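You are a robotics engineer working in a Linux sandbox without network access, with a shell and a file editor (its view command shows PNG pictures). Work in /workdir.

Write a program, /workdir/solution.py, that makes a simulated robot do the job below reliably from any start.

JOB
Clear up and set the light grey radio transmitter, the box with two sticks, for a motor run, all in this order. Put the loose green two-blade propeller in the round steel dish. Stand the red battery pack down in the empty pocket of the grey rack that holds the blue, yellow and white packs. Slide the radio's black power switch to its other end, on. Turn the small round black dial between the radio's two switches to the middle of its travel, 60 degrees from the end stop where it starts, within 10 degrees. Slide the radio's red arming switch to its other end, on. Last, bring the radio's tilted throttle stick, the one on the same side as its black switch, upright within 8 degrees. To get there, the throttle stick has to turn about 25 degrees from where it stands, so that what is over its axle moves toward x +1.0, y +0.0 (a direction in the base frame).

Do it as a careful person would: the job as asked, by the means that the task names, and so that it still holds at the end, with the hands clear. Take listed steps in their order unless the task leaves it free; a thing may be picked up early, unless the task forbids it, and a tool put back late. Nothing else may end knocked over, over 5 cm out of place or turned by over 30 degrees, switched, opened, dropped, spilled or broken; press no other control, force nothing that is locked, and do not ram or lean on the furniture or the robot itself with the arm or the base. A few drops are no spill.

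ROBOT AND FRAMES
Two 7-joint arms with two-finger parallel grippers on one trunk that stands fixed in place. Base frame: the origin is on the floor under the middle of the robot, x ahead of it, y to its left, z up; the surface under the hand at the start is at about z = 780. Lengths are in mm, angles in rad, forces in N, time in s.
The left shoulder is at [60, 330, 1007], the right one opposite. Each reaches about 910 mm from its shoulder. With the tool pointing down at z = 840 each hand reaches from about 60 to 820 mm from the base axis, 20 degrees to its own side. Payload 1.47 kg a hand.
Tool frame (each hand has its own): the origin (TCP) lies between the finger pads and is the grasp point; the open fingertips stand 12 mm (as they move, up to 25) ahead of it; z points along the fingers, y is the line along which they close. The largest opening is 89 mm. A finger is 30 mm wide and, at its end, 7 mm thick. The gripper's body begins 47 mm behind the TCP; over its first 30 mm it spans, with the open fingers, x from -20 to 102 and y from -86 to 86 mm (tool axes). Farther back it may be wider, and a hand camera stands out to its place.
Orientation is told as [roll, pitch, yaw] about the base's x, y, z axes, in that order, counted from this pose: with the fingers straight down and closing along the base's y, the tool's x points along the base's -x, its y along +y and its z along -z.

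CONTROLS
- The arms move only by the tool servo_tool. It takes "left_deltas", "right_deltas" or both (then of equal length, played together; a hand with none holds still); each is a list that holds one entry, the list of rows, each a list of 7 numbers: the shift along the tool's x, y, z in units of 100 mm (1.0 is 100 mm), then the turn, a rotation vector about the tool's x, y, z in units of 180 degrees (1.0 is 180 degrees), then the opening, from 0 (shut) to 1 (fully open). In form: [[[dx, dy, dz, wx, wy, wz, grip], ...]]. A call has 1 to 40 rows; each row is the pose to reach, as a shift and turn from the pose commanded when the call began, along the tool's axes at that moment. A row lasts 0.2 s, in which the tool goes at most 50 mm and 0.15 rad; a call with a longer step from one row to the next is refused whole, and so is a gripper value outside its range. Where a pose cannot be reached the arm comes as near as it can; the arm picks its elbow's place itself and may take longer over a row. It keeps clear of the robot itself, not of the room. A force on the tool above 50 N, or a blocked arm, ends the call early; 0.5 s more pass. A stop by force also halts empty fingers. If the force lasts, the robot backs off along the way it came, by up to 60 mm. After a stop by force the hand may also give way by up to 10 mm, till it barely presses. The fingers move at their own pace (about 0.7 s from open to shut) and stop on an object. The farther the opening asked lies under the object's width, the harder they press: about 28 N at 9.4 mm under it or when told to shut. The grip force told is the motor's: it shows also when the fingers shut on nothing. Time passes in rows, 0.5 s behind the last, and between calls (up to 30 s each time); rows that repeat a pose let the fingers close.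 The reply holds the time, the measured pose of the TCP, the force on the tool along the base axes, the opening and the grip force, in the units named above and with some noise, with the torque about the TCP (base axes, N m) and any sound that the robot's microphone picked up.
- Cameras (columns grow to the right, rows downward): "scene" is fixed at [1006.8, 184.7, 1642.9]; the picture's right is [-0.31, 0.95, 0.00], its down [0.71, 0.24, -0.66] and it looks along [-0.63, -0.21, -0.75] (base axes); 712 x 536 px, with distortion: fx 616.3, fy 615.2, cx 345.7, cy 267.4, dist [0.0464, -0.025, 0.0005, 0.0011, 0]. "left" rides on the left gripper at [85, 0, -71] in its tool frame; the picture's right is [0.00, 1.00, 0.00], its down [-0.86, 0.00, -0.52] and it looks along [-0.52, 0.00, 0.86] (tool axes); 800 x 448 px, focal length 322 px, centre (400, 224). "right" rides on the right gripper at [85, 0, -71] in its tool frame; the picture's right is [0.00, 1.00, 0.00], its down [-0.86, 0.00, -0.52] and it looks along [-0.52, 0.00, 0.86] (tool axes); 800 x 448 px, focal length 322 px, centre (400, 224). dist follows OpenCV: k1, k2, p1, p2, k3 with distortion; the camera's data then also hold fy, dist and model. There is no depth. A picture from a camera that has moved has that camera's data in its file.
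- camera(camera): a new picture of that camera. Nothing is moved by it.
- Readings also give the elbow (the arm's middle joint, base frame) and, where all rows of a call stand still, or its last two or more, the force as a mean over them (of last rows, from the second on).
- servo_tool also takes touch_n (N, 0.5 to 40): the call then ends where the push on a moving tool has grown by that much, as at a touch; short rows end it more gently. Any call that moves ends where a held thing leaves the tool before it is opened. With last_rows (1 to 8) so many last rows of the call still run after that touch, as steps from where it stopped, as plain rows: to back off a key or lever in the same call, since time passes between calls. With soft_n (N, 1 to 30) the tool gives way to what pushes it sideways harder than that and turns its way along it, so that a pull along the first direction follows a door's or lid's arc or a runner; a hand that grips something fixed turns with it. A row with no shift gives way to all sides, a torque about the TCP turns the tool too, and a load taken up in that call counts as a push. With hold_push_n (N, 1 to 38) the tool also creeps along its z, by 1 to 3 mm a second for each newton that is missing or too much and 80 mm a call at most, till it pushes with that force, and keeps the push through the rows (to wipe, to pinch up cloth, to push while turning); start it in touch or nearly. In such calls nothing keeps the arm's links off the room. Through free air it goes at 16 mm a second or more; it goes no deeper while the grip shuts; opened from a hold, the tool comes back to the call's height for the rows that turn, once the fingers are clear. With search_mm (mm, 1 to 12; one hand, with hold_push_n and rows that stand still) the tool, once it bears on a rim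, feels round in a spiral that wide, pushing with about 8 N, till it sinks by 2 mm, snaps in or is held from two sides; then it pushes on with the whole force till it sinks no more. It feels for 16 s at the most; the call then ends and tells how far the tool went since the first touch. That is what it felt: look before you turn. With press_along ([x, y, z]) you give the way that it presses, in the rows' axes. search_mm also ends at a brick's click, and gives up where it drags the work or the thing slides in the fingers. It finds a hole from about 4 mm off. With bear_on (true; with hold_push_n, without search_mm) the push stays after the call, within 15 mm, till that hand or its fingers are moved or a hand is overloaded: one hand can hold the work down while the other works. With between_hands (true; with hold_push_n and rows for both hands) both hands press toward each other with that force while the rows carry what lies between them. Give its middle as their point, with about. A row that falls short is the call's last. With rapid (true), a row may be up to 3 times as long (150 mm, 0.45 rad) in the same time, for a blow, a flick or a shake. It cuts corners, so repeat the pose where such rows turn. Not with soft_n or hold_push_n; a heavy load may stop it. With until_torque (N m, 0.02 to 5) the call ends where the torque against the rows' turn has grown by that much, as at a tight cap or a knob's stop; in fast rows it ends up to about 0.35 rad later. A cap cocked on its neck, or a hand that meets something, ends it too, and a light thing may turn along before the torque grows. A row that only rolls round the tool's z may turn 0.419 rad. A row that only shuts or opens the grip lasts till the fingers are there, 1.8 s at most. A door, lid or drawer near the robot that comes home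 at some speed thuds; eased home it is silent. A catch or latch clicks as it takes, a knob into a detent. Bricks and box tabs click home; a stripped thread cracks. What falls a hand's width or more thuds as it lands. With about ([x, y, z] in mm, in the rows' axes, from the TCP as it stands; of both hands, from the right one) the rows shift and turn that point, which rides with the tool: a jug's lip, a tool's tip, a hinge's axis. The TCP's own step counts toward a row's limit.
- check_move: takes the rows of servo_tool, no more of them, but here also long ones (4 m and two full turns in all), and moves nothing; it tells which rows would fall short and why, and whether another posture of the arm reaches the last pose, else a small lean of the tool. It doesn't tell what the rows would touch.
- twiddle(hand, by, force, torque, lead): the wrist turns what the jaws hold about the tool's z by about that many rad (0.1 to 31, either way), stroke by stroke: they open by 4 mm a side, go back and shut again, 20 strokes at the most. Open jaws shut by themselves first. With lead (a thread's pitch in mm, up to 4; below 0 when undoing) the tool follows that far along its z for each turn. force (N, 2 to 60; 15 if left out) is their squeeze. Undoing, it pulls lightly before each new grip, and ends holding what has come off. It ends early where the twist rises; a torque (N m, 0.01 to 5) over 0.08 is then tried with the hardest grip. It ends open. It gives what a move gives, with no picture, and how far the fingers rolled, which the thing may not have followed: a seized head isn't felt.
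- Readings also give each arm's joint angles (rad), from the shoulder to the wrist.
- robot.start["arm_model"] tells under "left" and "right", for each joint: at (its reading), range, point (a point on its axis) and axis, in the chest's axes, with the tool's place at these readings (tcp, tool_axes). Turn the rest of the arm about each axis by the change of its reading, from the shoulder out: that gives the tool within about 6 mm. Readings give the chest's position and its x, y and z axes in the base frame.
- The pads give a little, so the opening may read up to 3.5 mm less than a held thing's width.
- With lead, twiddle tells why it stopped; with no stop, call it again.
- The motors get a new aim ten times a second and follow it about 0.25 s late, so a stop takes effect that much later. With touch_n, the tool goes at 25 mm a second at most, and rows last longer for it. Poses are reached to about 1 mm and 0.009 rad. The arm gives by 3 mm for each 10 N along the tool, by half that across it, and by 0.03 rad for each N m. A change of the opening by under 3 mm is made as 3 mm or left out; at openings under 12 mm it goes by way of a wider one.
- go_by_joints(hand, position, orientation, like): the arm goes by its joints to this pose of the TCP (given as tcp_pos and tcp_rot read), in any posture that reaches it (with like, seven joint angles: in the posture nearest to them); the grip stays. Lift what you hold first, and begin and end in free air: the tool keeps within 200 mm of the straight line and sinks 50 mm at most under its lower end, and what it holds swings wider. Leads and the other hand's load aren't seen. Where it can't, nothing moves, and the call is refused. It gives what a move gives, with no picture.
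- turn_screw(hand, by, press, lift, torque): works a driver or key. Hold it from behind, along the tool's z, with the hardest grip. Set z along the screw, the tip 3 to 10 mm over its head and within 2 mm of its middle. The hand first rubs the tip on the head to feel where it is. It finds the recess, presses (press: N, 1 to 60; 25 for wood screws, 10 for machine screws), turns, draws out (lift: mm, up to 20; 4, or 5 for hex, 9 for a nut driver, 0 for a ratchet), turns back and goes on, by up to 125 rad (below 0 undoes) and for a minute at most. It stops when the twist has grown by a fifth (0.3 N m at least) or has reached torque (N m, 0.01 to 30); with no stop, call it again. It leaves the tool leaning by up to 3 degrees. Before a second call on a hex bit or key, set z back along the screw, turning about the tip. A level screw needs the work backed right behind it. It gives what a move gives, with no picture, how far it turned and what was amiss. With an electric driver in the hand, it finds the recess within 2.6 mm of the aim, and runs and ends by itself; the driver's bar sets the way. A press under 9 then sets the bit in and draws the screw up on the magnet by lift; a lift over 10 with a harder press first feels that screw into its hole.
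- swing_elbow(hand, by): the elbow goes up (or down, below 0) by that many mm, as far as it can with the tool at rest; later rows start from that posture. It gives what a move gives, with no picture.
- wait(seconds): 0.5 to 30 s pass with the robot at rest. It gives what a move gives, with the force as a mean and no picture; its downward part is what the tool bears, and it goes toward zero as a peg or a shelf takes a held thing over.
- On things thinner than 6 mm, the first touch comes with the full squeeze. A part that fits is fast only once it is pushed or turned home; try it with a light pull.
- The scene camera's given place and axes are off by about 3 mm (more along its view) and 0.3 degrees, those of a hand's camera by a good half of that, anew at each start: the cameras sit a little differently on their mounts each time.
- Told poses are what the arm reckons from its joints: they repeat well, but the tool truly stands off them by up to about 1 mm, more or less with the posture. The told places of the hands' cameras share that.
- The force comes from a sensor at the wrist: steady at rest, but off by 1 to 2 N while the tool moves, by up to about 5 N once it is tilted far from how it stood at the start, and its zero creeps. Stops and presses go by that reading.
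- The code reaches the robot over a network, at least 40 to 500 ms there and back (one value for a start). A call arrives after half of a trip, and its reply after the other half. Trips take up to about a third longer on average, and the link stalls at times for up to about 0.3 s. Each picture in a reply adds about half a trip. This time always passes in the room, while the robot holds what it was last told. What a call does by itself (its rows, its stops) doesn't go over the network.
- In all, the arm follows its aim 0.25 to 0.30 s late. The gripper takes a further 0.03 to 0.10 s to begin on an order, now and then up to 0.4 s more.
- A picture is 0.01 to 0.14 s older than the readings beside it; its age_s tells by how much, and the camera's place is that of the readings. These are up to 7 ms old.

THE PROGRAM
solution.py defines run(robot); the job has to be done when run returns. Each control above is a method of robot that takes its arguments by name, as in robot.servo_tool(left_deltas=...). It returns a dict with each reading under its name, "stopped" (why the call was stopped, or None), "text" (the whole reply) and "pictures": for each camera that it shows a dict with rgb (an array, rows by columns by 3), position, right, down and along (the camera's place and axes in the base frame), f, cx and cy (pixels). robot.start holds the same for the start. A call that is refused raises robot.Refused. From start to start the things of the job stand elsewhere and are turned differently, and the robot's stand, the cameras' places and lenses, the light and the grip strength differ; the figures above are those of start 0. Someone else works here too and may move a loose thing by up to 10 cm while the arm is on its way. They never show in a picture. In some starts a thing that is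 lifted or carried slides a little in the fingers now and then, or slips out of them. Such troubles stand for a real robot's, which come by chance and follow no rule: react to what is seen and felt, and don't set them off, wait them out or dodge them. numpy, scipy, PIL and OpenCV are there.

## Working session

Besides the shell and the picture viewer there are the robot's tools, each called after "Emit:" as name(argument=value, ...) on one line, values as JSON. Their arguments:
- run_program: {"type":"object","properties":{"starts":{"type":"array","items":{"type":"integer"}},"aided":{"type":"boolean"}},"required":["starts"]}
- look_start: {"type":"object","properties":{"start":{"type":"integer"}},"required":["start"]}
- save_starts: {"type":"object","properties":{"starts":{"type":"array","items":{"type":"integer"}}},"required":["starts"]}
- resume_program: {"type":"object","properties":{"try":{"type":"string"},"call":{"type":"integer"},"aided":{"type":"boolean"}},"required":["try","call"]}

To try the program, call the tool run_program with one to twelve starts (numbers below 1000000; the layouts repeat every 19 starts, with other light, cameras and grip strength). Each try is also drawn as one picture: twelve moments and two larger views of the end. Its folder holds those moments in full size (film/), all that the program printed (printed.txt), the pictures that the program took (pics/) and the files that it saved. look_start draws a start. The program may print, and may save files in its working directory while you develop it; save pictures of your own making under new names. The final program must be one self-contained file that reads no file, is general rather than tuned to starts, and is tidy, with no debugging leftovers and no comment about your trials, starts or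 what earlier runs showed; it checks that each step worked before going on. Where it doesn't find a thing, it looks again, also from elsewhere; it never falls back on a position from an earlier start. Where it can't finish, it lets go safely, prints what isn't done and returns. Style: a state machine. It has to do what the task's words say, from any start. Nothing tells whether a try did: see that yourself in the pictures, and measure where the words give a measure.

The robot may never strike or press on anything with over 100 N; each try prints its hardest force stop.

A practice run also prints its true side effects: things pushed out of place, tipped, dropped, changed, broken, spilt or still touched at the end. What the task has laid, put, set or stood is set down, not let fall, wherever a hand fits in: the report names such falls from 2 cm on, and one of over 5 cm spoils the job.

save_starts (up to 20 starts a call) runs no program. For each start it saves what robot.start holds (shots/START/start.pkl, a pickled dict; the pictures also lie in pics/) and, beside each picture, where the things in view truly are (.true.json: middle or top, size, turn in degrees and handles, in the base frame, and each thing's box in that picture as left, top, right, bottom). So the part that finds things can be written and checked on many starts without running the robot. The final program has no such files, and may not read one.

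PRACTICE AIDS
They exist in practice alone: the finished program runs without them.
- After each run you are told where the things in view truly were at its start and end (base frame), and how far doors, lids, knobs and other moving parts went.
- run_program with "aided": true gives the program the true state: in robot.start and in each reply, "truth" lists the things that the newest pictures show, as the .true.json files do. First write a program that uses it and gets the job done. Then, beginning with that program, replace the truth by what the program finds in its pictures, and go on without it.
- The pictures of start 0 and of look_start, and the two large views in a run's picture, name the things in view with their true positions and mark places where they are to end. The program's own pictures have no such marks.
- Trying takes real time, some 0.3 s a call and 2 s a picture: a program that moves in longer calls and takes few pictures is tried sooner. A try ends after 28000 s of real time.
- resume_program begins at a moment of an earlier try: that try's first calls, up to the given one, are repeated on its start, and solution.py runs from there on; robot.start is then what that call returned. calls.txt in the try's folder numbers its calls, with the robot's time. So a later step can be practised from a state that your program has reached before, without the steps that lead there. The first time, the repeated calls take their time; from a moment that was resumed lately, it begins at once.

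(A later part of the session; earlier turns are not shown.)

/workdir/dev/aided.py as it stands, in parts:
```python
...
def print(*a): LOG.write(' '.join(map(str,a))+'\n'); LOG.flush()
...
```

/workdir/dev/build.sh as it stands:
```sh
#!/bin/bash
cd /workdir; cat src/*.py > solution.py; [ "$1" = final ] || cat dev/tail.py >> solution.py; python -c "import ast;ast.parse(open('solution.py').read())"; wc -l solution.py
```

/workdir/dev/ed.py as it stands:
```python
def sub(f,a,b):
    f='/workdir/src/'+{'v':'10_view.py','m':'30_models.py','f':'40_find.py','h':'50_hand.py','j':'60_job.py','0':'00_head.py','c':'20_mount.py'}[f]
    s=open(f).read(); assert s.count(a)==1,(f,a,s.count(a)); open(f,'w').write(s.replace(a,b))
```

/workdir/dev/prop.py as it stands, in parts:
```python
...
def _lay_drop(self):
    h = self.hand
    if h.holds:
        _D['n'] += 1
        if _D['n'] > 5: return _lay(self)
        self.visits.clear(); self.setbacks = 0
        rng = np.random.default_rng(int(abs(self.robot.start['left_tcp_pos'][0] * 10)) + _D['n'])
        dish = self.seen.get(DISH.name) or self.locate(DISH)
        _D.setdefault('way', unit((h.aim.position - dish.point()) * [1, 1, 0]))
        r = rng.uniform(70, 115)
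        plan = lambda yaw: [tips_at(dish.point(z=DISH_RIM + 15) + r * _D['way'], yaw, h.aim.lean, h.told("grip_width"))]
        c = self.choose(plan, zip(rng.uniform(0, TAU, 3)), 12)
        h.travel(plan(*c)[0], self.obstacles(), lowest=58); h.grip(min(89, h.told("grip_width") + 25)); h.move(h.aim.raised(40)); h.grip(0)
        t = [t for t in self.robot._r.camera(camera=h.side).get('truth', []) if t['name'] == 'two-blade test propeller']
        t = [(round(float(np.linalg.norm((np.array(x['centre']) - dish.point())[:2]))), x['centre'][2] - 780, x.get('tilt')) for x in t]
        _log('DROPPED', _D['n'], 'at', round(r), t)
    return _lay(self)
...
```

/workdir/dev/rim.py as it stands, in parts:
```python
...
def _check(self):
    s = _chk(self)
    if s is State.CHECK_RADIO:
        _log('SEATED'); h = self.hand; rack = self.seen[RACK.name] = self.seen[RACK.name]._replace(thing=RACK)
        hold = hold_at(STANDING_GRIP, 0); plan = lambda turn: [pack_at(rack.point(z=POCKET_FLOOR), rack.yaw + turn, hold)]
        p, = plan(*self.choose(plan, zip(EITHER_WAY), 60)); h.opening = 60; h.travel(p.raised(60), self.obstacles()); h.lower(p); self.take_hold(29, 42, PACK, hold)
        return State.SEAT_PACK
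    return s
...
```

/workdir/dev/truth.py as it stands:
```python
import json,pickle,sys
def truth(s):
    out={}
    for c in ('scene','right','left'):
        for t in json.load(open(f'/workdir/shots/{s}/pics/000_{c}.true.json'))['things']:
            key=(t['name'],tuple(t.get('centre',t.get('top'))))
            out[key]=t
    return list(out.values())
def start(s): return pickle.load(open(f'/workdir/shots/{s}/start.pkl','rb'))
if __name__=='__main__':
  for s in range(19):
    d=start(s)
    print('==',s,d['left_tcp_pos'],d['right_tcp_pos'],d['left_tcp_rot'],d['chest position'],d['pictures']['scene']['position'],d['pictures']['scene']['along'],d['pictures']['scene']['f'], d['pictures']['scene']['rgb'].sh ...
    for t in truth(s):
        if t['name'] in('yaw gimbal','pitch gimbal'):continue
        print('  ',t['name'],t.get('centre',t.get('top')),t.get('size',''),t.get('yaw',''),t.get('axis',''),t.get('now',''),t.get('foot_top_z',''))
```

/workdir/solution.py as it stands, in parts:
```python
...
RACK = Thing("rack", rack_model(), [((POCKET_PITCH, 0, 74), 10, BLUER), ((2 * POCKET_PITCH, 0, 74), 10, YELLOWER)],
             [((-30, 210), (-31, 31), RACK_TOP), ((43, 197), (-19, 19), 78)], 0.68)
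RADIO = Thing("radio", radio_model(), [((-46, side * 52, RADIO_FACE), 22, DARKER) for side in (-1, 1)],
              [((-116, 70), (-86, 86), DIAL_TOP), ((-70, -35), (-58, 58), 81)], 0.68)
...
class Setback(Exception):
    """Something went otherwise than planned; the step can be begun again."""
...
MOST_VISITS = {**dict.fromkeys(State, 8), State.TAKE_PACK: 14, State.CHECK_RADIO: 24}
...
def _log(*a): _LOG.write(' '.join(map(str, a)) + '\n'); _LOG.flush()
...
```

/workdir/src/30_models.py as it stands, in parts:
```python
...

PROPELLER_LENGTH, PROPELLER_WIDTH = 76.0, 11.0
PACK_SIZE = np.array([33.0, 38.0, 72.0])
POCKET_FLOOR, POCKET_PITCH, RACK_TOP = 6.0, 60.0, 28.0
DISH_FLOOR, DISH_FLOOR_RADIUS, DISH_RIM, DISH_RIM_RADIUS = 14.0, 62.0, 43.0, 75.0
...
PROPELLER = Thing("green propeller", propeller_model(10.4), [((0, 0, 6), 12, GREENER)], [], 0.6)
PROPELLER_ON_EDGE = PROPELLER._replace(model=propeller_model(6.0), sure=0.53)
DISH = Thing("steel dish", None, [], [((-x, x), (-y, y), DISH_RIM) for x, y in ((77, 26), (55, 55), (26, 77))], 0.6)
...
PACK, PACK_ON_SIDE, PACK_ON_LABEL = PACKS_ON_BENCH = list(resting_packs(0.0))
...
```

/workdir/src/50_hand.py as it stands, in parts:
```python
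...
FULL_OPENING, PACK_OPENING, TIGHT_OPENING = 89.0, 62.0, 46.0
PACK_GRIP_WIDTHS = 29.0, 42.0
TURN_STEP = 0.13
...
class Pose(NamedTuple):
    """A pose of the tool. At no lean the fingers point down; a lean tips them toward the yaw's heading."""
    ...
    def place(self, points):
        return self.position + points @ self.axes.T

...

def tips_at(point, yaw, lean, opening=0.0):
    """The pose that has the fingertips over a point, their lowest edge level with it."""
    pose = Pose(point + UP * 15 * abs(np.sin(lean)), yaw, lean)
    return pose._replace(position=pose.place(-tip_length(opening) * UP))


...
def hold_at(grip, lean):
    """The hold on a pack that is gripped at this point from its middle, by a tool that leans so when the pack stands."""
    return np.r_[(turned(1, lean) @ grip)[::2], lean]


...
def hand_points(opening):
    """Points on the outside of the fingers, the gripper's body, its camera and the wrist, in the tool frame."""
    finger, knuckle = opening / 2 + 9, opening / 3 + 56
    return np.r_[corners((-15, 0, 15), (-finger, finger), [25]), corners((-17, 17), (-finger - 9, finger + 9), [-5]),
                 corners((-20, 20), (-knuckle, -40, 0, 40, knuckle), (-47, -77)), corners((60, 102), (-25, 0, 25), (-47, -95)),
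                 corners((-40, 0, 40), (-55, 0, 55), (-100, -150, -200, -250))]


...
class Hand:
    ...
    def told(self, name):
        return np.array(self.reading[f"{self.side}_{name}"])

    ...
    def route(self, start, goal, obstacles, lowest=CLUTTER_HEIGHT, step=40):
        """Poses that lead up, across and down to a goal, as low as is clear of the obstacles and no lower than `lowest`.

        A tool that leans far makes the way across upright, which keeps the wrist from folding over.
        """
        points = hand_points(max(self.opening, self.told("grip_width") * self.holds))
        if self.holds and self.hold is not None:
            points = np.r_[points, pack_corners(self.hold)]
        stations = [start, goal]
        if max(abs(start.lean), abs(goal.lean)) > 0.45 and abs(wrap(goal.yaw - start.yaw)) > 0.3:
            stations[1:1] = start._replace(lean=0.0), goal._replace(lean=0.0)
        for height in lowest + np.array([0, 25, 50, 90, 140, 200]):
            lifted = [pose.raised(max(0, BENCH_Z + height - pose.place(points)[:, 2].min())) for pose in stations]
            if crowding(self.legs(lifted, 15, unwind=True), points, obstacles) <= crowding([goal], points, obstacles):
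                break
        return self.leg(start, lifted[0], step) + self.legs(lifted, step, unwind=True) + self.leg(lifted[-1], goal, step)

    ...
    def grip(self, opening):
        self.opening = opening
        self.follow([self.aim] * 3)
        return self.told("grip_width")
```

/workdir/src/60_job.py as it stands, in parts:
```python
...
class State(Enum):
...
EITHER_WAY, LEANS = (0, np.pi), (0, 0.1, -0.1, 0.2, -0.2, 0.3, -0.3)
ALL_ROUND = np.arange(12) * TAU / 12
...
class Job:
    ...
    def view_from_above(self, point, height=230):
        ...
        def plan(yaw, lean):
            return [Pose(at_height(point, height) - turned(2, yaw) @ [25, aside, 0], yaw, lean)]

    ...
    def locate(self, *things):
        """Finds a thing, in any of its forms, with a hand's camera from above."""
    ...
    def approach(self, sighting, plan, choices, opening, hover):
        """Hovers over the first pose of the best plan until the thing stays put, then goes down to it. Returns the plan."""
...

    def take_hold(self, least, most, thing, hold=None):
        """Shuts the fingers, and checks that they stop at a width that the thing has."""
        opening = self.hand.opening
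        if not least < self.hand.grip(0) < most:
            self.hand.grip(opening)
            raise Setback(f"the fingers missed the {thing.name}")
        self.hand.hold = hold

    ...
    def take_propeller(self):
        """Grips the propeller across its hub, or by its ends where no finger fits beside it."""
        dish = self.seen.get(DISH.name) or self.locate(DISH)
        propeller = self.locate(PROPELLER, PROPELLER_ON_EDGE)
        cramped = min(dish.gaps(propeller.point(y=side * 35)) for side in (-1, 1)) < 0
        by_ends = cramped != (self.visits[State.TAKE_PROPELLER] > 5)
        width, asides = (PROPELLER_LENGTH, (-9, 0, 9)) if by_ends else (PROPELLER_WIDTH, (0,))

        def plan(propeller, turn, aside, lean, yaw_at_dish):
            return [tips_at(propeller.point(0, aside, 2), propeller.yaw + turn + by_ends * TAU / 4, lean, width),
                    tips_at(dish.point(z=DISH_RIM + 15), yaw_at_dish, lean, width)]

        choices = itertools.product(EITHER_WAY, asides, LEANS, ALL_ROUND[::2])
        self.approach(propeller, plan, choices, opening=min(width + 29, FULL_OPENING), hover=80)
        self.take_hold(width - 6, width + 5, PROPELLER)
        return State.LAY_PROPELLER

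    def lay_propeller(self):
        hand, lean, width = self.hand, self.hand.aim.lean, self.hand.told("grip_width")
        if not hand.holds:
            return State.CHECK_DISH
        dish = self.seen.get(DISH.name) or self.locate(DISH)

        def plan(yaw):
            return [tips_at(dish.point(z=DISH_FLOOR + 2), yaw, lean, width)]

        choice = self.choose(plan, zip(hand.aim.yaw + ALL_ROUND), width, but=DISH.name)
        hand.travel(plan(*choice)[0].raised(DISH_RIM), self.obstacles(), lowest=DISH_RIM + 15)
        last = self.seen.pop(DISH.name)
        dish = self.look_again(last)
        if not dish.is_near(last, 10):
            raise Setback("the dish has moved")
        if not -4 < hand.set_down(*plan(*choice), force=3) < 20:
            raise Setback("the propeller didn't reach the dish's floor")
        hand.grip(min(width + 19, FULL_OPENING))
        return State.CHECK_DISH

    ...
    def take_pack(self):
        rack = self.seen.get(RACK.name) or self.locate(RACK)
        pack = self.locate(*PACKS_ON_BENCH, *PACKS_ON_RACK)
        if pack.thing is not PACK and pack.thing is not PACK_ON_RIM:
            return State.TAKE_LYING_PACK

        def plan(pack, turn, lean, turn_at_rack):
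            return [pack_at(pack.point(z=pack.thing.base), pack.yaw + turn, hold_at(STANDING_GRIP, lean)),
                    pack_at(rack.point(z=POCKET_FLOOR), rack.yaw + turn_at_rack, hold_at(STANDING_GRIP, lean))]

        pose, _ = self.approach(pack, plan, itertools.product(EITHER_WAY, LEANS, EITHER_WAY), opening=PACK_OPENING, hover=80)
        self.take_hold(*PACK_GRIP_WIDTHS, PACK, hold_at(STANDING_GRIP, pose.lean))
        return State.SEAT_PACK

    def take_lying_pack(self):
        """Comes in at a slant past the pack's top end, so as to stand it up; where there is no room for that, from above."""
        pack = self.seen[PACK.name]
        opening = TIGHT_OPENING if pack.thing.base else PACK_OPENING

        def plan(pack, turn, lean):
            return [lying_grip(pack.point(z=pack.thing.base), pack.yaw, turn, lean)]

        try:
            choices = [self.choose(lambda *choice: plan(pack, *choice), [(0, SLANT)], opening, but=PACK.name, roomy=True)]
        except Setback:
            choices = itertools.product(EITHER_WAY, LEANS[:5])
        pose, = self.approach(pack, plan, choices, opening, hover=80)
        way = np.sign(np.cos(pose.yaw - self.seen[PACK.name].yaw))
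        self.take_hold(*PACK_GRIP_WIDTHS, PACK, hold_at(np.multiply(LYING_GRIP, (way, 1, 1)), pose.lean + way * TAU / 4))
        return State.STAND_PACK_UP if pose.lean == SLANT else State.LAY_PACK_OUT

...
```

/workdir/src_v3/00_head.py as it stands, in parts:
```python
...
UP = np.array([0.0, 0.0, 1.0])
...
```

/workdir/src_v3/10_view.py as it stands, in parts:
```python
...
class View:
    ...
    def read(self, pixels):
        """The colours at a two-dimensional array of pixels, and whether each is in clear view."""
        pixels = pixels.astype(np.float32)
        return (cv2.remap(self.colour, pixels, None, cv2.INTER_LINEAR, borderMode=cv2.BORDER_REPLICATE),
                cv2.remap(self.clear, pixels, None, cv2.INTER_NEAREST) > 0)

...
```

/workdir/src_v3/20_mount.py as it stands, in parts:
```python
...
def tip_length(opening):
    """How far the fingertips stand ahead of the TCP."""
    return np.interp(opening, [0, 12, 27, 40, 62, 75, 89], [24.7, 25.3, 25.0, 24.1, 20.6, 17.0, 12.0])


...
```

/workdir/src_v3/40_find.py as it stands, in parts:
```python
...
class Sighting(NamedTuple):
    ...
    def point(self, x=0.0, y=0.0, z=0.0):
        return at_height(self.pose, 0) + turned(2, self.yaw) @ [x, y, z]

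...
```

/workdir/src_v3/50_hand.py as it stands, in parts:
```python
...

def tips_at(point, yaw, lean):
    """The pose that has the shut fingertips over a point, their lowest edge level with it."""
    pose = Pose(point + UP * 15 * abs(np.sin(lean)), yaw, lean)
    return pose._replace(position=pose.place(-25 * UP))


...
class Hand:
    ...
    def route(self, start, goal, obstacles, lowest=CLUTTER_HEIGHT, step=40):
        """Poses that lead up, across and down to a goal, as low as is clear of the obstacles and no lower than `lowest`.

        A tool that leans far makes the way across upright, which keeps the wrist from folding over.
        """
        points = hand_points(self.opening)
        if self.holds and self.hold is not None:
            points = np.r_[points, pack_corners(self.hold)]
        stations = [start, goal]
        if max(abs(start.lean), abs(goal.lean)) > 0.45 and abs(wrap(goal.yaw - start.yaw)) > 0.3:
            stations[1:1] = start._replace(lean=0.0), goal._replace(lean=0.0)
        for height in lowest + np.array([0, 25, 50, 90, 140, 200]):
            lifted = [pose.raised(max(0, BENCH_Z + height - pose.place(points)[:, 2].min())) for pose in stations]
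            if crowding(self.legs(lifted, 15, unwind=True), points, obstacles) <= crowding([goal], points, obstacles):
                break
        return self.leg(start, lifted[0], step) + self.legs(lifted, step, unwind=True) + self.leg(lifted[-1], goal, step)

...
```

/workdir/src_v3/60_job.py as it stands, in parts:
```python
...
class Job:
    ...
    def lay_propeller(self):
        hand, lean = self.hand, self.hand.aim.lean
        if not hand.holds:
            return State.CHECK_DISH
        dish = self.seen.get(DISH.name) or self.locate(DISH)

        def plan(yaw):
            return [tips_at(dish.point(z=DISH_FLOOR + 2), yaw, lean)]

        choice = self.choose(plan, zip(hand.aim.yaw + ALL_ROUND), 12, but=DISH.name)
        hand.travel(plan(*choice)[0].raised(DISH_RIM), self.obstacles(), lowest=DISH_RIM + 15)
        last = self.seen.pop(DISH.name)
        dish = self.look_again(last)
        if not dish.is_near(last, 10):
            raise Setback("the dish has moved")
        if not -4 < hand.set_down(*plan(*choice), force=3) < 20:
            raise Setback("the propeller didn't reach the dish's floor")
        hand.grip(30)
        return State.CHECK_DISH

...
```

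```bash
cd /workdir/dev && python - <<'E'
from ed import sub
sub('m','''PROPELLER_LENGTH, PROPELLER_WIDTH = 76.0, 11.0
''','')
sub('h','''def tips_at(point, yaw, lean, opening=0.0):
    """The pose that has the fingertips over a point, their lowest edge level with it."""
    pose = Pose(point + UP * 15 * abs(np.sin(lean)), yaw, lean)
    return pose._replace(position=pose.place(-tip_length(opening) * UP))
''','''def tips_at(point, yaw, lean):
    """The pose that has the shut fingertips over a point, their lowest edge level with it."""
    pose = Pose(point + UP * 15 * abs(np.sin(lean)), yaw, lean)
    return pose._replace(position=pose.place(-25 * UP))
''')
s=open('/workdir/src/60_job.py').read()
a=s.index('        """Grips the propeller across its hub'); b=s.index('        if not hand.holds:\n            return State.CHECK_DISH')
s=s[:a]+'''        dish = self.seen.get(DISH.name) or self.locate(DISH)

        def plan(propeller, turn, lean, yaw_at_dish):
            return [tips_at(propeller.point(z=2), propeller.yaw + turn, lean), tips_at(dish.point(z=DISH_RIM + 15), yaw_at_dish, lean)]

        choices = itertools.product(EITHER_WAY, LEANS[:5], ALL_ROUND[::2])
        self.approach(self.locate(PROPELLER, PROPELLER_ON_EDGE), plan, choices, opening=40, hover=80)
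        self.take_hold(PROPELLER, HUB_WIDTHS)
        return State.LAY_PROPELLER

    def lay_propeller(self):
        hand, lean = self.hand, self.hand.aim.lean
'''+s[b:]
open('/workdir/src/60_job.py','w').write(s)
sub('j','yaw, lean, width)]','yaw, lean)]')
sub('j','ALL_ROUND), width, but=DISH.name)','ALL_ROUND), 12, but=DISH.name)')
sub('j','hand.grip(min(width + 19, FULL_OPENING))','hand.grip(30)')
sub('j','self.take_hold(*PACK_GRIP_WIDTHS, PACK, hold_at(STANDING','self.take_hold(PACK, PACK_WIDTHS, hold_at(STANDING')
sub('j','self.take_hold(*PACK_GRIP_WIDTHS, PACK, hold_at(np','self.take_hold(PACK, PACK_WIDTHS, hold_at(np')
sub('j','''    def take_hold(self, least, most, thing, hold=None):''','''    def take_hold(self, thing, widths, hold=None):''')
sub('j','''if not least < self.hand.grip(0) < most:''','''if not min(widths) < self.hand.grip(0) < max(widths):''')
sub('h','PACK_GRIP_WIDTHS = 29.0, 42.0','HUB_WIDTHS, PACK_WIDTHS = (5, 16), (29, 42)')
sub('h','''hand_points(max(self.opening, self.told("grip_width") * self.holds))''','hand_points(self.opening)')
E
cd ..; sed -i 's/self.take_hold(29, 42, PACK, hold)/self.take_hold(PACK, PACK_WIDTHS, hold)/' dev/rim.py; sed -i 's/yaw, h.aim.lean, h.told("grip_width"))\]/yaw, h.aim.lean)]/; s/r = rng.uniform(70, 115)/r = rng.uniform(112, 170) if _D["n"] < 5 else 50/' dev/prop.py; diff -r src src_v3 | head -120; awk '/DROPPED/{c++} c>=3' runs/016_start2/log.txt | grep -v "search\|pic" | sed -n 30,60p | cut -c1-170
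```

```text
diff -r src/30_models.py src_v3/30_models.py
51c51
< def propeller_model(blade_width):
---
> def propeller_model():
53c53
<     blades = np.hypot((np.abs(x) - 21) / 17, 2 * y / blade_width) < 1
---
>     blades = np.hypot((np.abs(x) - 21) / 17, y / 5.2) < 1
157,159c157,158
< PROPELLER = Thing("green propeller", propeller_model(10.4), [((0, 0, 6), 12, GREENER)], [], 0.6)
< PROPELLER_ON_EDGE = PROPELLER._replace(model=propeller_model(6.0), sure=0.53)
< DISH = Thing("steel dish", None, [], [((-x, x), (-y, y), DISH_RIM) for x, y in ((77, 26), (55, 55), (26, 77))], 0.6)
---
> PROPELLER = Thing("green propeller", propeller_model(), [((0, 0, 6), 12, GREENER)], [], 0.6)
> DISH = Thing("steel dish", None, [], [((-70, 70), (-70, 70), DISH_RIM)], 0.6)
diff -r src/50_hand.py src_v3/50_hand.py
6d5
< HUB_WIDTHS, PACK_WIDTHS = (5, 16), (29, 42)
diff -r src/60_job.py src_v3/60_job.py
207,214d206
<     def take_hold(self, thing, widths, hold=None):
<         """Shuts the fingers, and checks that they stop at a width that the thing has."""
<         opening = self.hand.opening
<         if not min(widths) < self.hand.grip(0) < max(widths):
<             self.hand.grip(opening)
<             raise Setback(f"the fingers missed the {thing.name}")
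<         self.hand.hold = hold
< 
241,243c233,236
<         choices = itertools.product(EITHER_WAY, LEANS[:5], ALL_ROUND[::2])
<         self.approach(self.locate(PROPELLER, PROPELLER_ON_EDGE), plan, choices, opening=40, hover=80)
<         self.take_hold(PROPELLER, HUB_WIDTHS)
---
>         self.approach(self.locate(PROPELLER), plan, itertools.product(EITHER_WAY, LEANS[:5], ALL_ROUND[::2]), opening=40, hover=80)
>         if not 5 < self.hand.grip(0) < 16:
>             self.hand.grip(40)
>             raise Setback("the fingers missed the propeller")
287c280
<         self.take_hold(PACK, PACK_WIDTHS, hold_at(STANDING_GRIP, pose.lean))
---
>         self.grip_pack(hold_at(STANDING_GRIP, pose.lean))
289a283,289
>     def grip_pack(self, hold):
>         opening = self.hand.opening
>         if not 29 < self.hand.grip(0) < 42:
>             self.hand.grip(opening)
>             raise Setback("the fingers missed the pack")
>         self.hand.hold = hold
> 
304c304
<         self.take_hold(PACK, PACK_WIDTHS, hold_at(np.multiply(LYING_GRIP, (way, 1, 1)), pose.lean + way * TAU / 4))
---
>         self.grip_pack(hold_at(np.multiply(LYING_GRIP, (way, 1, 1)), pose.lean + way * TAU / 4))
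   r 7 [ 533.6 -471.3  878.6] y-79 l0 top 1040 err [0.2 0.3 0.4] F [0.1 0.6 0.3] w 88.7 c 117 
      follow green propeller (535.7,-476.4,191.0) m0.56
   r 1 [ 534.  -467.5  878.6] y-79 l0 top 879 err [-0.6  0.  -0. ] F [ 0.2  0.1 -0.2] w 88.7 c 119 
   r 21 [ 534.  -467.5  798.6] y-79 l0 top 875 err [ 0.3  0.2 -0.2] F [ 0.5 -0.1  0.3] w 88.7 c 120 
      follow green propeller (534.4,-473.0,190.6) m0.47
   r 3 [ 534.  -467.5  798.6] y-79 l0 top 799 err [4.4 0.4 8.1] F [ 3.4  1.3 12.1] w 44.5 c 122 
!!  Setback the right hand fell short of its aim
   r 2 [ 538.4 -467.1  831.7] y-79 l1 top 832 err [-5.  -1.2 -7.7] F [ 0.3  0.3 -0.2] w 44.5 c 123 
== TAKE_PROPELLER t 187.2
   r 12 [ 444.4 -448.  1010. ] y-90 l0 top 1010 err [ 34.5  -7.5 -41.4] F [0.5 0.4 0.2] w 0.0 c 125 ['heard: thud', 'stopped in row 9 (right hand): the held thing left th
   r 11 [ 300.8 -155.3 1040. ] y-60 l0 top 1040 err [-0.4 -0.3 -0.6] F [0.2 0.5 0.1] w 0.0 c 128 
   r 14 [ 463.9 -566.9 1040. ] y-60 l0 top 1040 err [-0.1 -0.3  0.8] F [ 0.2  0.2 -0.1] w 0.0 c 131 
   r 9 [ 330.2 -329.9 1100. ] y-34 l0 top 1100 err [0.4 0.5 0.2] F [ 0.2  0.2 -0.5] w 0.0 c 133 
   !! go_by_joints [2.236, 0.871, -2.625, 2.229, 0.391, 1.705, -3.039] [ 0.8  -0.84 -0.47  2.24 -0.34  1.67 -2.11]
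   l 14 [ 657.  349. 1040.] y120 l0 top 1100 err [ 0.2 -0.7  0.5] F [ 0.4 -0.1  0. ] w 88.7 c 136 
   l 14 [ 330.2  330.1 1100. ] y34 l0 top 1100 err [-0.1  0.6 -0.2] F [ 0.4 -0.1  0.1] w 88.7 c 138 
   r 14 [ 352.5 -378.3 1040. ] y-120 l0 top 1100 err [-0.7 -0.3 -0.6] F [0.1 0.5 0. ] w 0.0 c 140 
   r 11 [ 327.5 -108.3 1040. ] y-60 l0 top 1040 err [0. 0. 0.] F [ 0.2  0.5 -0.2] w 0.0 c 143 
   r 9 [ 340.  155. 1040.] y-90 l0 top 1040 err [-0.8  0.1  0. ] F [ 0.4 -0.1  0. ] w 0.0 c 146 
   r 15 [ 330.2 -329.9 1100. ] y-34 l0 top 1100 err [ 0.5 -0.4 -0.5] F [ 0.4 -0.1  0. ] w 0.0 c 148 
   l 10 [ 340.  375. 1040.] y90 l0 top 1100 err [ 0.3  0.3 -0.9] F [ 0.2  0.  -0.2] w 88.7 c 150 
   l 10 [ 330.2  330.1 1100. ] y34 l0 top 1100 err [-0.4  0.1  0. ] F [ 0.2 -0.1 -0.3] w 88.7 c 152 
   r 8 [ 547.5 -378.3 1040. ] y-60 l0 top 1100 err [0.5 0.2 0. ] F [ 0.4  0.  -0.1] w 0.0 c 154 
   r 9 [ 538.3 -117.5 1040. ] y-30 l0 top 1040 err [-0.3  0.1  0.4] F [0.5 0.6 0.2] w 0.0 c 157 
   r 10 [ 330.2 -329.9 1100. ] y-34 l0 top 1100 err [-0.1  0.  -0.7] F [ 0.5  0.3 -0.1] w 0.0 c 159 
   l 10 [ 538.3  117.5 1040. ] y30 l0 top 1100 err [ 0.3 -0.8 -0.6] F [-0.2 -0.1 -0.1] w 88.7 c 161 
   l 9 [ 547.5  378.3 1040. ] y60 l0 top 1040 err [0.  0.3 0. ] F [ 0.3 -0.3  0. ] w 88.7 c 164 
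!!  Setback the green propeller isn't to be seen
== TAKE_PROPELLER t 257.1
   l 8 [ 330.2  330.1 1100. ] y34 l0 top 1100 err [0.2 0.7 0. ] F [ 0.1 -0.3 -0.2] w 88.7 c 167 
   r 7 [ 288.2 -177.  1010. ] y0 l0 top 1100 err [ 0.4  0.2 -0.1] F [ 0.5  0.  -0.2] w 0.0 c 169 
```

```bash
cd /workdir/dev && python - <<'E'
from ed import sub
sub('j','''        if not min(widths) < self.hand.grip(0) < max(widths):
            self.hand.grip(opening)
            raise Setback(f"the fingers missed the {thing.name}")
''','''        try:
            if not min(widths) < self.hand.grip(0) < max(widths):
                raise Setback(f"the fingers missed the {thing.name}")
        except Setback:
            self.hand.grip(opening)
            raise
''')
E
cd ..; cat > dev/shift.py <<'E'


# ======== practice only: make the program believe things stand elsewhere, as if they had been moved
_S = set()
def _shifted(state, name, far):
    f = getattr(Job, state)
    def g(self):
        if state not in _S and name in self.seen:
            _S.add(state)
            rng = np.random.default_rng(int(abs(self.robot.start['left_tcp_pos'][0] * 10)) + len(_S))
            a = np.pi + rng.uniform(-0.9, 0.9) - (0.7 if name == DISH.name else 0); r = rng.uniform(*far)
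            s = self.seen[name]; d = [r * np.cos(a), r * np.sin(a), rng.uniform(-0.3, 0.3)]
            self.seen[name] = s._replace(pose=s.pose + d); _log('SHIFTED', name, np.round(d, 2))
        return f(self)
    setattr(Job, state, g)
_shifted('lay_propeller', DISH.name, (20, 100)); _shifted('seat_pack', RACK.name, (15, 100))
_shifted('check_radio', RADIO.name, (15, 100)); _shifted('turn_dial', RADIO.name, (15, 100)); _shifted('raise_throttle', RADIO.name, (15, 100))
E
dev/build.sh; cat dev/shift.py >> solution.py
```

```text
1294 solution.py
```

Emit:
run_program(starts=[4,9,11,15], aided=true)

```text
start 4: the program ran to its end; ended at 214 s after 129 calls; force stops 0; side effects: none; picture: runs/017_start4/film.png
truly, at the start (base frame, mm): two-blade test propeller middle [479.0, -461.0, 786.0], turned 35.0 degrees; dish top [632.0, -471.0, 794.0], turned -178.0 degrees; flight pack middle [495.0, 22.0, 816.0], turned -109.0 degrees; first rack pocket top [657.0, 175.0, 786.0], turned 117.0 degrees; radio power switch middle [690.0, -30.0, 828.0], slid to 0.0 (shut 0.0, open 12.0); model dial middle [680.0, -90.0, 830.0], turned to -60.0 degrees (shut -60.0, open 60.0); arming switch middle [690.0, -138.0, 828.0], slid to 0.0 (shut 0.0, open 12.0); throttle stick middle [621.0, -38.0, 846.0], turned to -25.0 degrees (shut -25.0, open 25.0); alcohol spray bottle trigger middle [360.0, -569.0, 960.0], turned to -0.0 degrees (shut 0.0, open 20.0); flight pack middle [630.0, 228.0, 822.0], turned 117.0 degrees; flight pack middle [602.0, 282.0, 822.0], turned 117.0 degrees; roll stick middle [634.0, -142.0, 849.0], turned to 0.0 degrees (shut -25.0, open 25.0); yaw gimbal middle [634.0, -38.0, 818.0], turned to 0.0 degrees (shut -25.0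, open 25.0); flight pack middle [575.0, 335.0, 822.0], turned 117.0 degrees; battery rack middle [616.0, 255.0, 794.0], turned 117.0 degrees; pitch gimbal middle [634.0, -142.0, 818.0], turned to -0.0 degrees (shut -25.0, open 25.0)
truly, at the end (base frame, mm): two-blade test propeller middle [629.0, -474.0, 800.0], turned 35.0 degrees; dish top [632.0, -471.0, 794.0], turned -178.0 degrees; flight pack middle [658.0, 175.0, 822.0], turned -63.0 degrees; first rack pocket top [657.0, 175.0, 786.0], turned 117.0 degrees; radio power switch middle [690.0, -42.0, 828.0], slid to 12.0 (shut 0.0, open 12.0); model dial middle [680.0, -90.0, 830.0], turned to -0.2 degrees (shut -60.0, open 60.0); arming switch middle [690.0, -150.0, 828.0], slid to 12.0 (shut 0.0, open 12.0); throttle stick middle [634.0, -38.0, 849.0], turned to 0.6 degrees (shut -25.0, open 25.0); alcohol spray bottle trigger middle [360.0, -569.0, 960.0], turned to -0.0 degrees (shut 0.0, open 20.0); alcohol spray bottle middle [360.0, -600.0, 892.0], turned -90.0 degrees; flight pack middle [575.0, 335.0, 822.0], turned 117.0 degrees; flight pack middle [602.0, 282.0, 822.0], turned 117.0 degrees; flight pack middle [630.0, 228.0, 822.0], turned 117.0 degrees; battery rack middle [616.0, 255.0, 794.0], turned 117.0 degrees; sponge middle [485.0, -590.0, 796.0]; roll stick middle [634.0, -142.0, 849.0], turned to 0.0 degrees (shut -25.0, open 25.0)
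truly, parts that move: radio power switch slides from 0 (shut) to 12 (open) mm: 0 at the start, 0 to 12 on the way, 12 at the end; model dial turns from -60 (shut) to 60 (open) degrees: -60 at the start, -60 to -0.2 on the way, -0.2 at the end; arming switch slides from 0 (shut) to 12 (open) mm: 0 at the start, 0 to 12 on the way, 12 at the end; throttle stick turns from -25 (shut) to 25 (open) degrees: -25 at the start, -25 to 0.6 on the way, 0.6 at the end; alcohol spray bottle trigger turns from 0 (shut) to 20 (open) degrees: -0 at the start, -0 to -0 on the way, -0 at the end; roll stick turns from -25 (shut) to 25 (open) degrees: 0 at the start, 0 to 0 on the way, 0 at the end; yaw gimbal turns from -25 (shut) to 25 (open) degrees: 0 at the start, -0.5 to 0 on the way, -0.5 at the end; pitch gimbal turns from -25 (shut) to 25 (open) degrees: -0 at the start, -0 to -0 on the way, 0 at the end
LAY_PROPELLER: the dish has moved
SEAT_PACK: the rack has moved
All steps are done.

start 9: the program ran to its end; ended at 279 s after 155 calls; force stops 0; side effects: none; picture: runs/017_start9/film.png
truly, at the start (base frame, mm): two-blade test propeller middle [382.0, -352.0, 786.0], turned 82.0 degrees; dish top [585.0, -500.0, 794.0], turned -90.0 degrees; flight pack middle [292.0, 166.0, 816.0], turned 15.0 degrees; first rack pocket top [655.0, 445.0, 786.0], turned -65.0 degrees; radio power switch middle [640.0, 20.0, 828.0], slid to 0.0 (shut 0.0, open 12.0); model dial middle [630.0, -40.0, 830.0], turned to -60.0 degrees (shut -60.0, open 60.0); arming switch middle [640.0, -88.0, 828.0], slid to 0.0 (shut 0.0, open 12.0); throttle stick middle [571.0, 12.0, 846.0], turned to -25.0 degrees (shut -25.0, open 25.0); alcohol spray bottle trigger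 middle [310.0, -519.0, 960.0], turned to -0.0 degrees (shut 0.0, open 20.0); roll stick middle [584.0, -92.0, 849.0], turned to 0.0 degrees (shut -25.0, open 25.0); pitch gimbal middle [584.0, -92.0, 818.0], turned to -0.0 degrees (shut -25.0, open 25.0); cell checker middle [600.0, -300.0, 794.0], turned -90.0 degrees; yaw gimbal middle [584.0, 12.0, 818.0], turned to 0.0 degrees (shut -25.0, open 25.0); alcohol spray bottle middle [310.0, -550.0, 892.0], turned -90.0 degrees; radio transmitter middle [633.0, -40.0, 804.0], turned -90.0 degrees; sponge middle [435.0, -540.0, 796.0]
truly, at the end (base frame, mm): two-blade test propeller middle [585.0, -503.0, 800.0], turned 80.0 degrees; dish top [585.0, -500.0, 794.0], turned -90.0 degrees; flight pack middle [655.0, 444.0, 822.0], turned 115.0 degrees; radio power switch middle [640.0, 8.0, 828.0], slid to 12.0 (shut 0.0, open 12.0); model dial middle [630.0, -40.0, 830.0], turned to 0.3 degrees (shut -60.0, open 60.0); arming switch middle [640.0, -100.0, 828.0], slid to 12.0 (shut 0.0, open 12.0); throttle stick middle [583.0, 12.0, 849.0], turned to -1.1 degrees (shut -25.0, open 25.0); alcohol spray bottle trigger middle [310.0, -519.0, 960.0], turned to -0.0 degrees (shut 0.0, open 20.0); alcohol spray bottle middle [310.0, -550.0, 892.0], turned -90.0 degrees; sponge middle [435.0, -540.0, 796.0]; cell checker middle [600.0, -300.0, 794.0], turned -90.0 degrees; roll stick middle [584.0, -92.0, 849.0], turned to -0.0 degrees (shut -25.0, open 25.0); steel parts dish middle [585.0, -500.0, 801.0], turned -90.0 degrees; pitch gimbal middle [584.0, -92.0, 818.0], turned to 0.0 degrees (shut -25.0, open 25.0)
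truly, parts that move: radio power switch slides from 0 (shut) to 12 (open) mm: 0 at the start, 0 to 12 on the way, 12 at the end; model dial turns from -60 (shut) to 60 (open) degrees: -60 at the start, -60 to 0.4 on the way, 0.3 at the end; arming switch slides from 0 (shut) to 12 (open) mm: 0 at the start, 0 to 12 on the way, 12 at the end; throttle stick turns from -25 (shut) to 25 (open) degrees: -25 at the start, -25 to -1.1 on the way, -1.1 at the end; alcohol spray bottle trigger turns from 0 (shut) to 20 (open) degrees: -0 at the start, -0 to -0 on the way, -0 at the end; roll stick turns from -25 (shut) to 25 (open) degrees: 0 at the start, 0 to 0 on the way, -0 at the end; pitch gimbal turns from -25 (shut) to 25 (open) degrees: -0 at the start, -0 to -0 on the way, 0 at the end; yaw gimbal turns from -25 (shut) to 25 (open) degrees: 0 at the start, 0 to 0 on the way, 0 at the end
LAY_PROPELLER: the dish has moved
SEAT_PACK: the rack has moved
All steps are done.

start 11: the program ran to its end; ended at 222 s after 132 calls; force stops 0; side effects: none; picture: runs/017_start11/film.png
truly, at the start (base frame, mm): two-blade test propeller middle [395.0, -326.0, 786.0], turned -58.0 degrees; dish top [578.0, -529.0, 794.0], turned -92.0 degrees; flight pack middle [280.0, 121.0, 816.0], turned 155.0 degrees; first rack pocket top [584.0, 156.0, 786.0], turned 86.0 degrees; radio power switch middle [640.0, 20.0, 828.0], slid to 0.0 (shut 0.0, open 12.0); model dial middle [630.0, -40.0, 830.0], turned to -60.0 degrees (shut -60.0, open 60.0); arming switch middle [640.0, -88.0, 828.0], slid to 0.0 (shut 0.0, open 12.0); throttle stick middle [571.0, 12.0, 846.0], turned to -25.0 degrees (shut -25.0, open 25.0); alcohol spray bottle trigger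 middle [310.0, -519.0, 960.0], turned to -0.0 degrees (shut 0.0, open 20.0); flight pack middle [588.0, 216.0, 822.0], turned 86.0 degrees; yaw gimbal middle [584.0, 12.0, 818.0], turned to 0.0 degrees (shut -25.0, open 25.0); flight pack middle [592.0, 276.0, 822.0], turned 86.0 degrees; roll stick middle [584.0, -92.0, 849.0], turned to 0.0 degrees (shut -25.0, open 25.0); battery rack middle [590.0, 246.0, 794.0], turned 86.0 degrees; flight pack middle [596.0, 336.0, 822.0], turned 86.0 degrees; pitch gimbal middle [584.0, -92.0, 818.0], turned to -0.0 degrees (shut -25.0, open 25.0)
truly, at the end (base frame, mm): two-blade test propeller middle [577.0, -529.0, 800.0], turned -119.0 degrees; dish top [578.0, -529.0, 794.0], turned -92.0 degrees; flight pack middle [582.0, 155.0, 822.0], turned -95.0 degrees; first rack pocket top [584.0, 156.0, 786.0], turned 86.0 degrees; radio power switch middle [640.0, 8.0, 828.0], slid to 12.0 (shut 0.0, open 12.0); model dial middle [630.0, -40.0, 830.0], turned to -0.2 degrees (shut -60.0, open 60.0); arming switch middle [640.0, -100.0, 828.0], slid to 12.0 (shut 0.0, open 12.0); throttle stick middle [585.0, 12.0, 849.0], turned to 1.4 degrees (shut -25.0, open 25.0); alcohol spray bottle trigger middle [310.0, -519.0, 960.0], turned to -0.0 degrees (shut 0.0, open 20.0); alcohol spray bottle middle [310.0, -550.0, 892.0], turned -90.0 degrees; sponge middle [435.0, -540.0, 796.0]; flight pack middle [592.0, 276.0, 822.0], turned 86.0 degrees; flight pack middle [588.0, 216.0, 822.0], turned 86.0 degrees; battery rack middle [590.0, 246.0, 794.0], turned 86.0 degrees; cell checker middle [600.0, -300.0, 794.0], turned -90.0 degrees; roll stick middle [584.0, -92.0, 849.0], turned to 0.0 degrees (shut -25.0, open 25.0)
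truly, parts that move: radio power switch slides from 0 (shut) to 12 (open) mm: 0 at the start, 0 to 12 on the way, 12 at the end; model dial turns from -60 (shut) to 60 (open) degrees: -60 at the start, -60 to -0.2 on the way, -0.2 at the end; arming switch slides from 0 (shut) to 12 (open) mm: 0 at the start, 0 to 12 on the way, 12 at the end; throttle stick turns from -25 (shut) to 25 (open) degrees: -25 at the start, -25 to 1.4 on the way, 1.4 at the end; alcohol spray bottle trigger turns from 0 (shut) to 20 (open) degrees: -0 at the start, -0 to -0 on the way, -0 at the end; yaw gimbal turns from -25 (shut) to 25 (open) degrees: 0 at the start, -0.1 to 0 on the way, -0.1 at the end; roll stick turns from -25 (shut) to 25 (open) degrees: 0 at the start, 0 to 0 on the way, 0 at the end; pitch gimbal turns from -25 (shut) to 25 (open) degrees: -0 at the start, -0 to -0 on the way, 0 at the end
LAY_PROPELLER: the steel dish isn't where it was
SEAT_PACK: the rack has moved
All steps are done.

start 15: the program ran to its end; ended at 238 s after 134 calls; force stops 0; side effects: none; picture: runs/017_start15/film.png
truly, at the start (base frame, mm): two-blade test propeller middle [347.0, -430.0, 786.0], turned 135.0 degrees; dish top [585.0, -500.0, 794.0], turned -90.0 degrees; flight pack middle [399.0, 40.0, 816.0], turned 53.0 degrees; first rack pocket top [527.0, 358.0, 786.0], turned -27.0 degrees; radio power switch middle [640.0, 20.0, 828.0], slid to 0.0 (shut 0.0, open 12.0); model dial middle [630.0, -40.0, 830.0], turned to -60.0 degrees (shut -60.0, open 60.0); arming switch middle [640.0, -88.0, 828.0], slid to 0.0 (shut 0.0, open 12.0); throttle stick middle [571.0, 12.0, 846.0], turned to -25.0 degrees (shut -25.0, open 25.0); roll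 stick middle [584.0, -92.0, 849.0], turned to 0.0 degrees (shut -25.0, open 25.0); pitch gimbal middle [584.0, -92.0, 818.0], turned to -0.0 degrees (shut -25.0, open 25.0); alcohol spray bottle trigger middle [310.0, -519.0, 960.0], turned to -0.0 degrees (shut 0.0, open 20.0); cell checker middle [600.0, -300.0, 794.0], turned -90.0 degrees; radio transmitter middle [633.0, -40.0, 804.0], turned -90.0 degrees; yaw gimbal middle [584.0, 12.0, 818.0], turned to 0.0 degrees (shut -25.0, open 25.0); wire offcut middle [668.0, -224.0, 781.0], turned 35.0 degrees; radio battery middle [676.0, -85.0, 803.0], turned -90.0 degrees
truly, at the end (base frame, mm): two-blade test propeller middle [585.0, -501.0, 800.0], turned 91.0 degrees; dish top [585.0, -500.0, 794.0], turned -90.0 degrees; flight pack middle [525.0, 358.0, 822.0], turned -27.0 degrees; first rack pocket top [527.0, 358.0, 786.0], turned -27.0 degrees; radio power switch middle [640.0, 8.0, 828.0], slid to 12.0 (shut 0.0, open 12.0); model dial middle [630.0, -40.0, 830.0], turned to 0.1 degrees (shut -60.0, open 60.0); arming switch middle [640.0, -100.0, 828.0], slid to 11.9 (shut 0.0, open 12.0); throttle stick middle [584.0, 12.0, 849.0], turned to -0.5 degrees (shut -25.0, open 25.0); alcohol spray bottle trigger middle [310.0, -519.0, 960.0], turned to -0.0 degrees (shut 0.0, open 20.0); alcohol spray bottle middle [310.0, -550.0, 892.0], turned -90.0 degrees; flight pack middle [580.0, 331.0, 822.0], turned -27.0 degrees; sponge middle [435.0, -540.0, 796.0]; cell checker middle [600.0, -300.0, 794.0], turned -90.0 degrees; flight pack middle [634.0, 303.0, 822.0], turned -27.0 degrees; battery rack middle [607.0, 317.0, 794.0], turned -27.0 degrees; roll stick middle [584.0, -92.0, 849.0], turned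 to -0.0 degrees (shut -25.0, open 25.0)
truly, parts that move: radio power switch slides from 0 (shut) to 12 (open) mm: 0 at the start, 0 to 12 on the way, 12 at the end; model dial turns from -60 (shut) to 60 (open) degrees: -60 at the start, -60 to 0.2 on the way, 0.1 at the end; arming switch slides from 0 (shut) to 12 (open) mm: 0 at the start, 0 to 11.9 on the way, 11.9 at the end; throttle stick turns from -25 (shut) to 25 (open) degrees: -25 at the start, -25 to -0.5 on the way, -0.5 at the end; roll stick turns from -25 (shut) to 25 (open) degrees: 0 at the start, 0 to 0 on the way, -0 at the end; pitch gimbal turns from -25 (shut) to 25 (open) degrees: -0 at the start, -0 to 0.1 on the way, 0 at the end; alcohol spray bottle trigger turns from 0 (shut) to 20 (open) degrees: -0 at the start, -0 to -0 on the way, -0 at the end; yaw gimbal turns from -25 (shut) to 25 (open) degrees: 0 at the start, 0 to 0.5 on the way, 0.5 at the end
LAY_PROPELLER: the steel dish isn't where it was
SEAT_PACK: the rack has moved
All steps are done.
```

```bash
cd /workdir; cat > dev/giveup.py <<'E'


# ======== practice only: the place to put the held thing can't be found
_search = search
_BLIND = []
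def search(view, thing, near=None):
    s = _search(view, thing, near)
    return s._replace(match=0.1) if thing.name in _BLIND else s
def _blind(state, name, left):
    f = getattr(Job, state)
    def g(self):
        if (self.robot.start['left_tcp_pos'][0] > 350) == left or name == RACK.name:
            if name not in _BLIND: _BLIND.append(name); self.seen.pop(name, None)
        return f(self)
    setattr(Job, state, g)
_blind('lay_propeller', DISH.name, True); _blind('seat_pack', RACK.name, False)
MOST_VISITS[State.LAY_PROPELLER] = MOST_VISITS[State.SEAT_PACK] = 1
E
dev/build.sh; cat dev/giveup.py >> solution.py; cd dev; python - <<'E'
from truth import start
print([(s,start(s)['left_tcp_pos'][0]) for s in range(8)])
E
```

```text
1294 solution.py
[(0, 341.4), (1, 387.8), (2, 366.3), (3, 421.3), (4, 378.6), (5, 376.9), (6, 354.5), (7, 363.0)]
```

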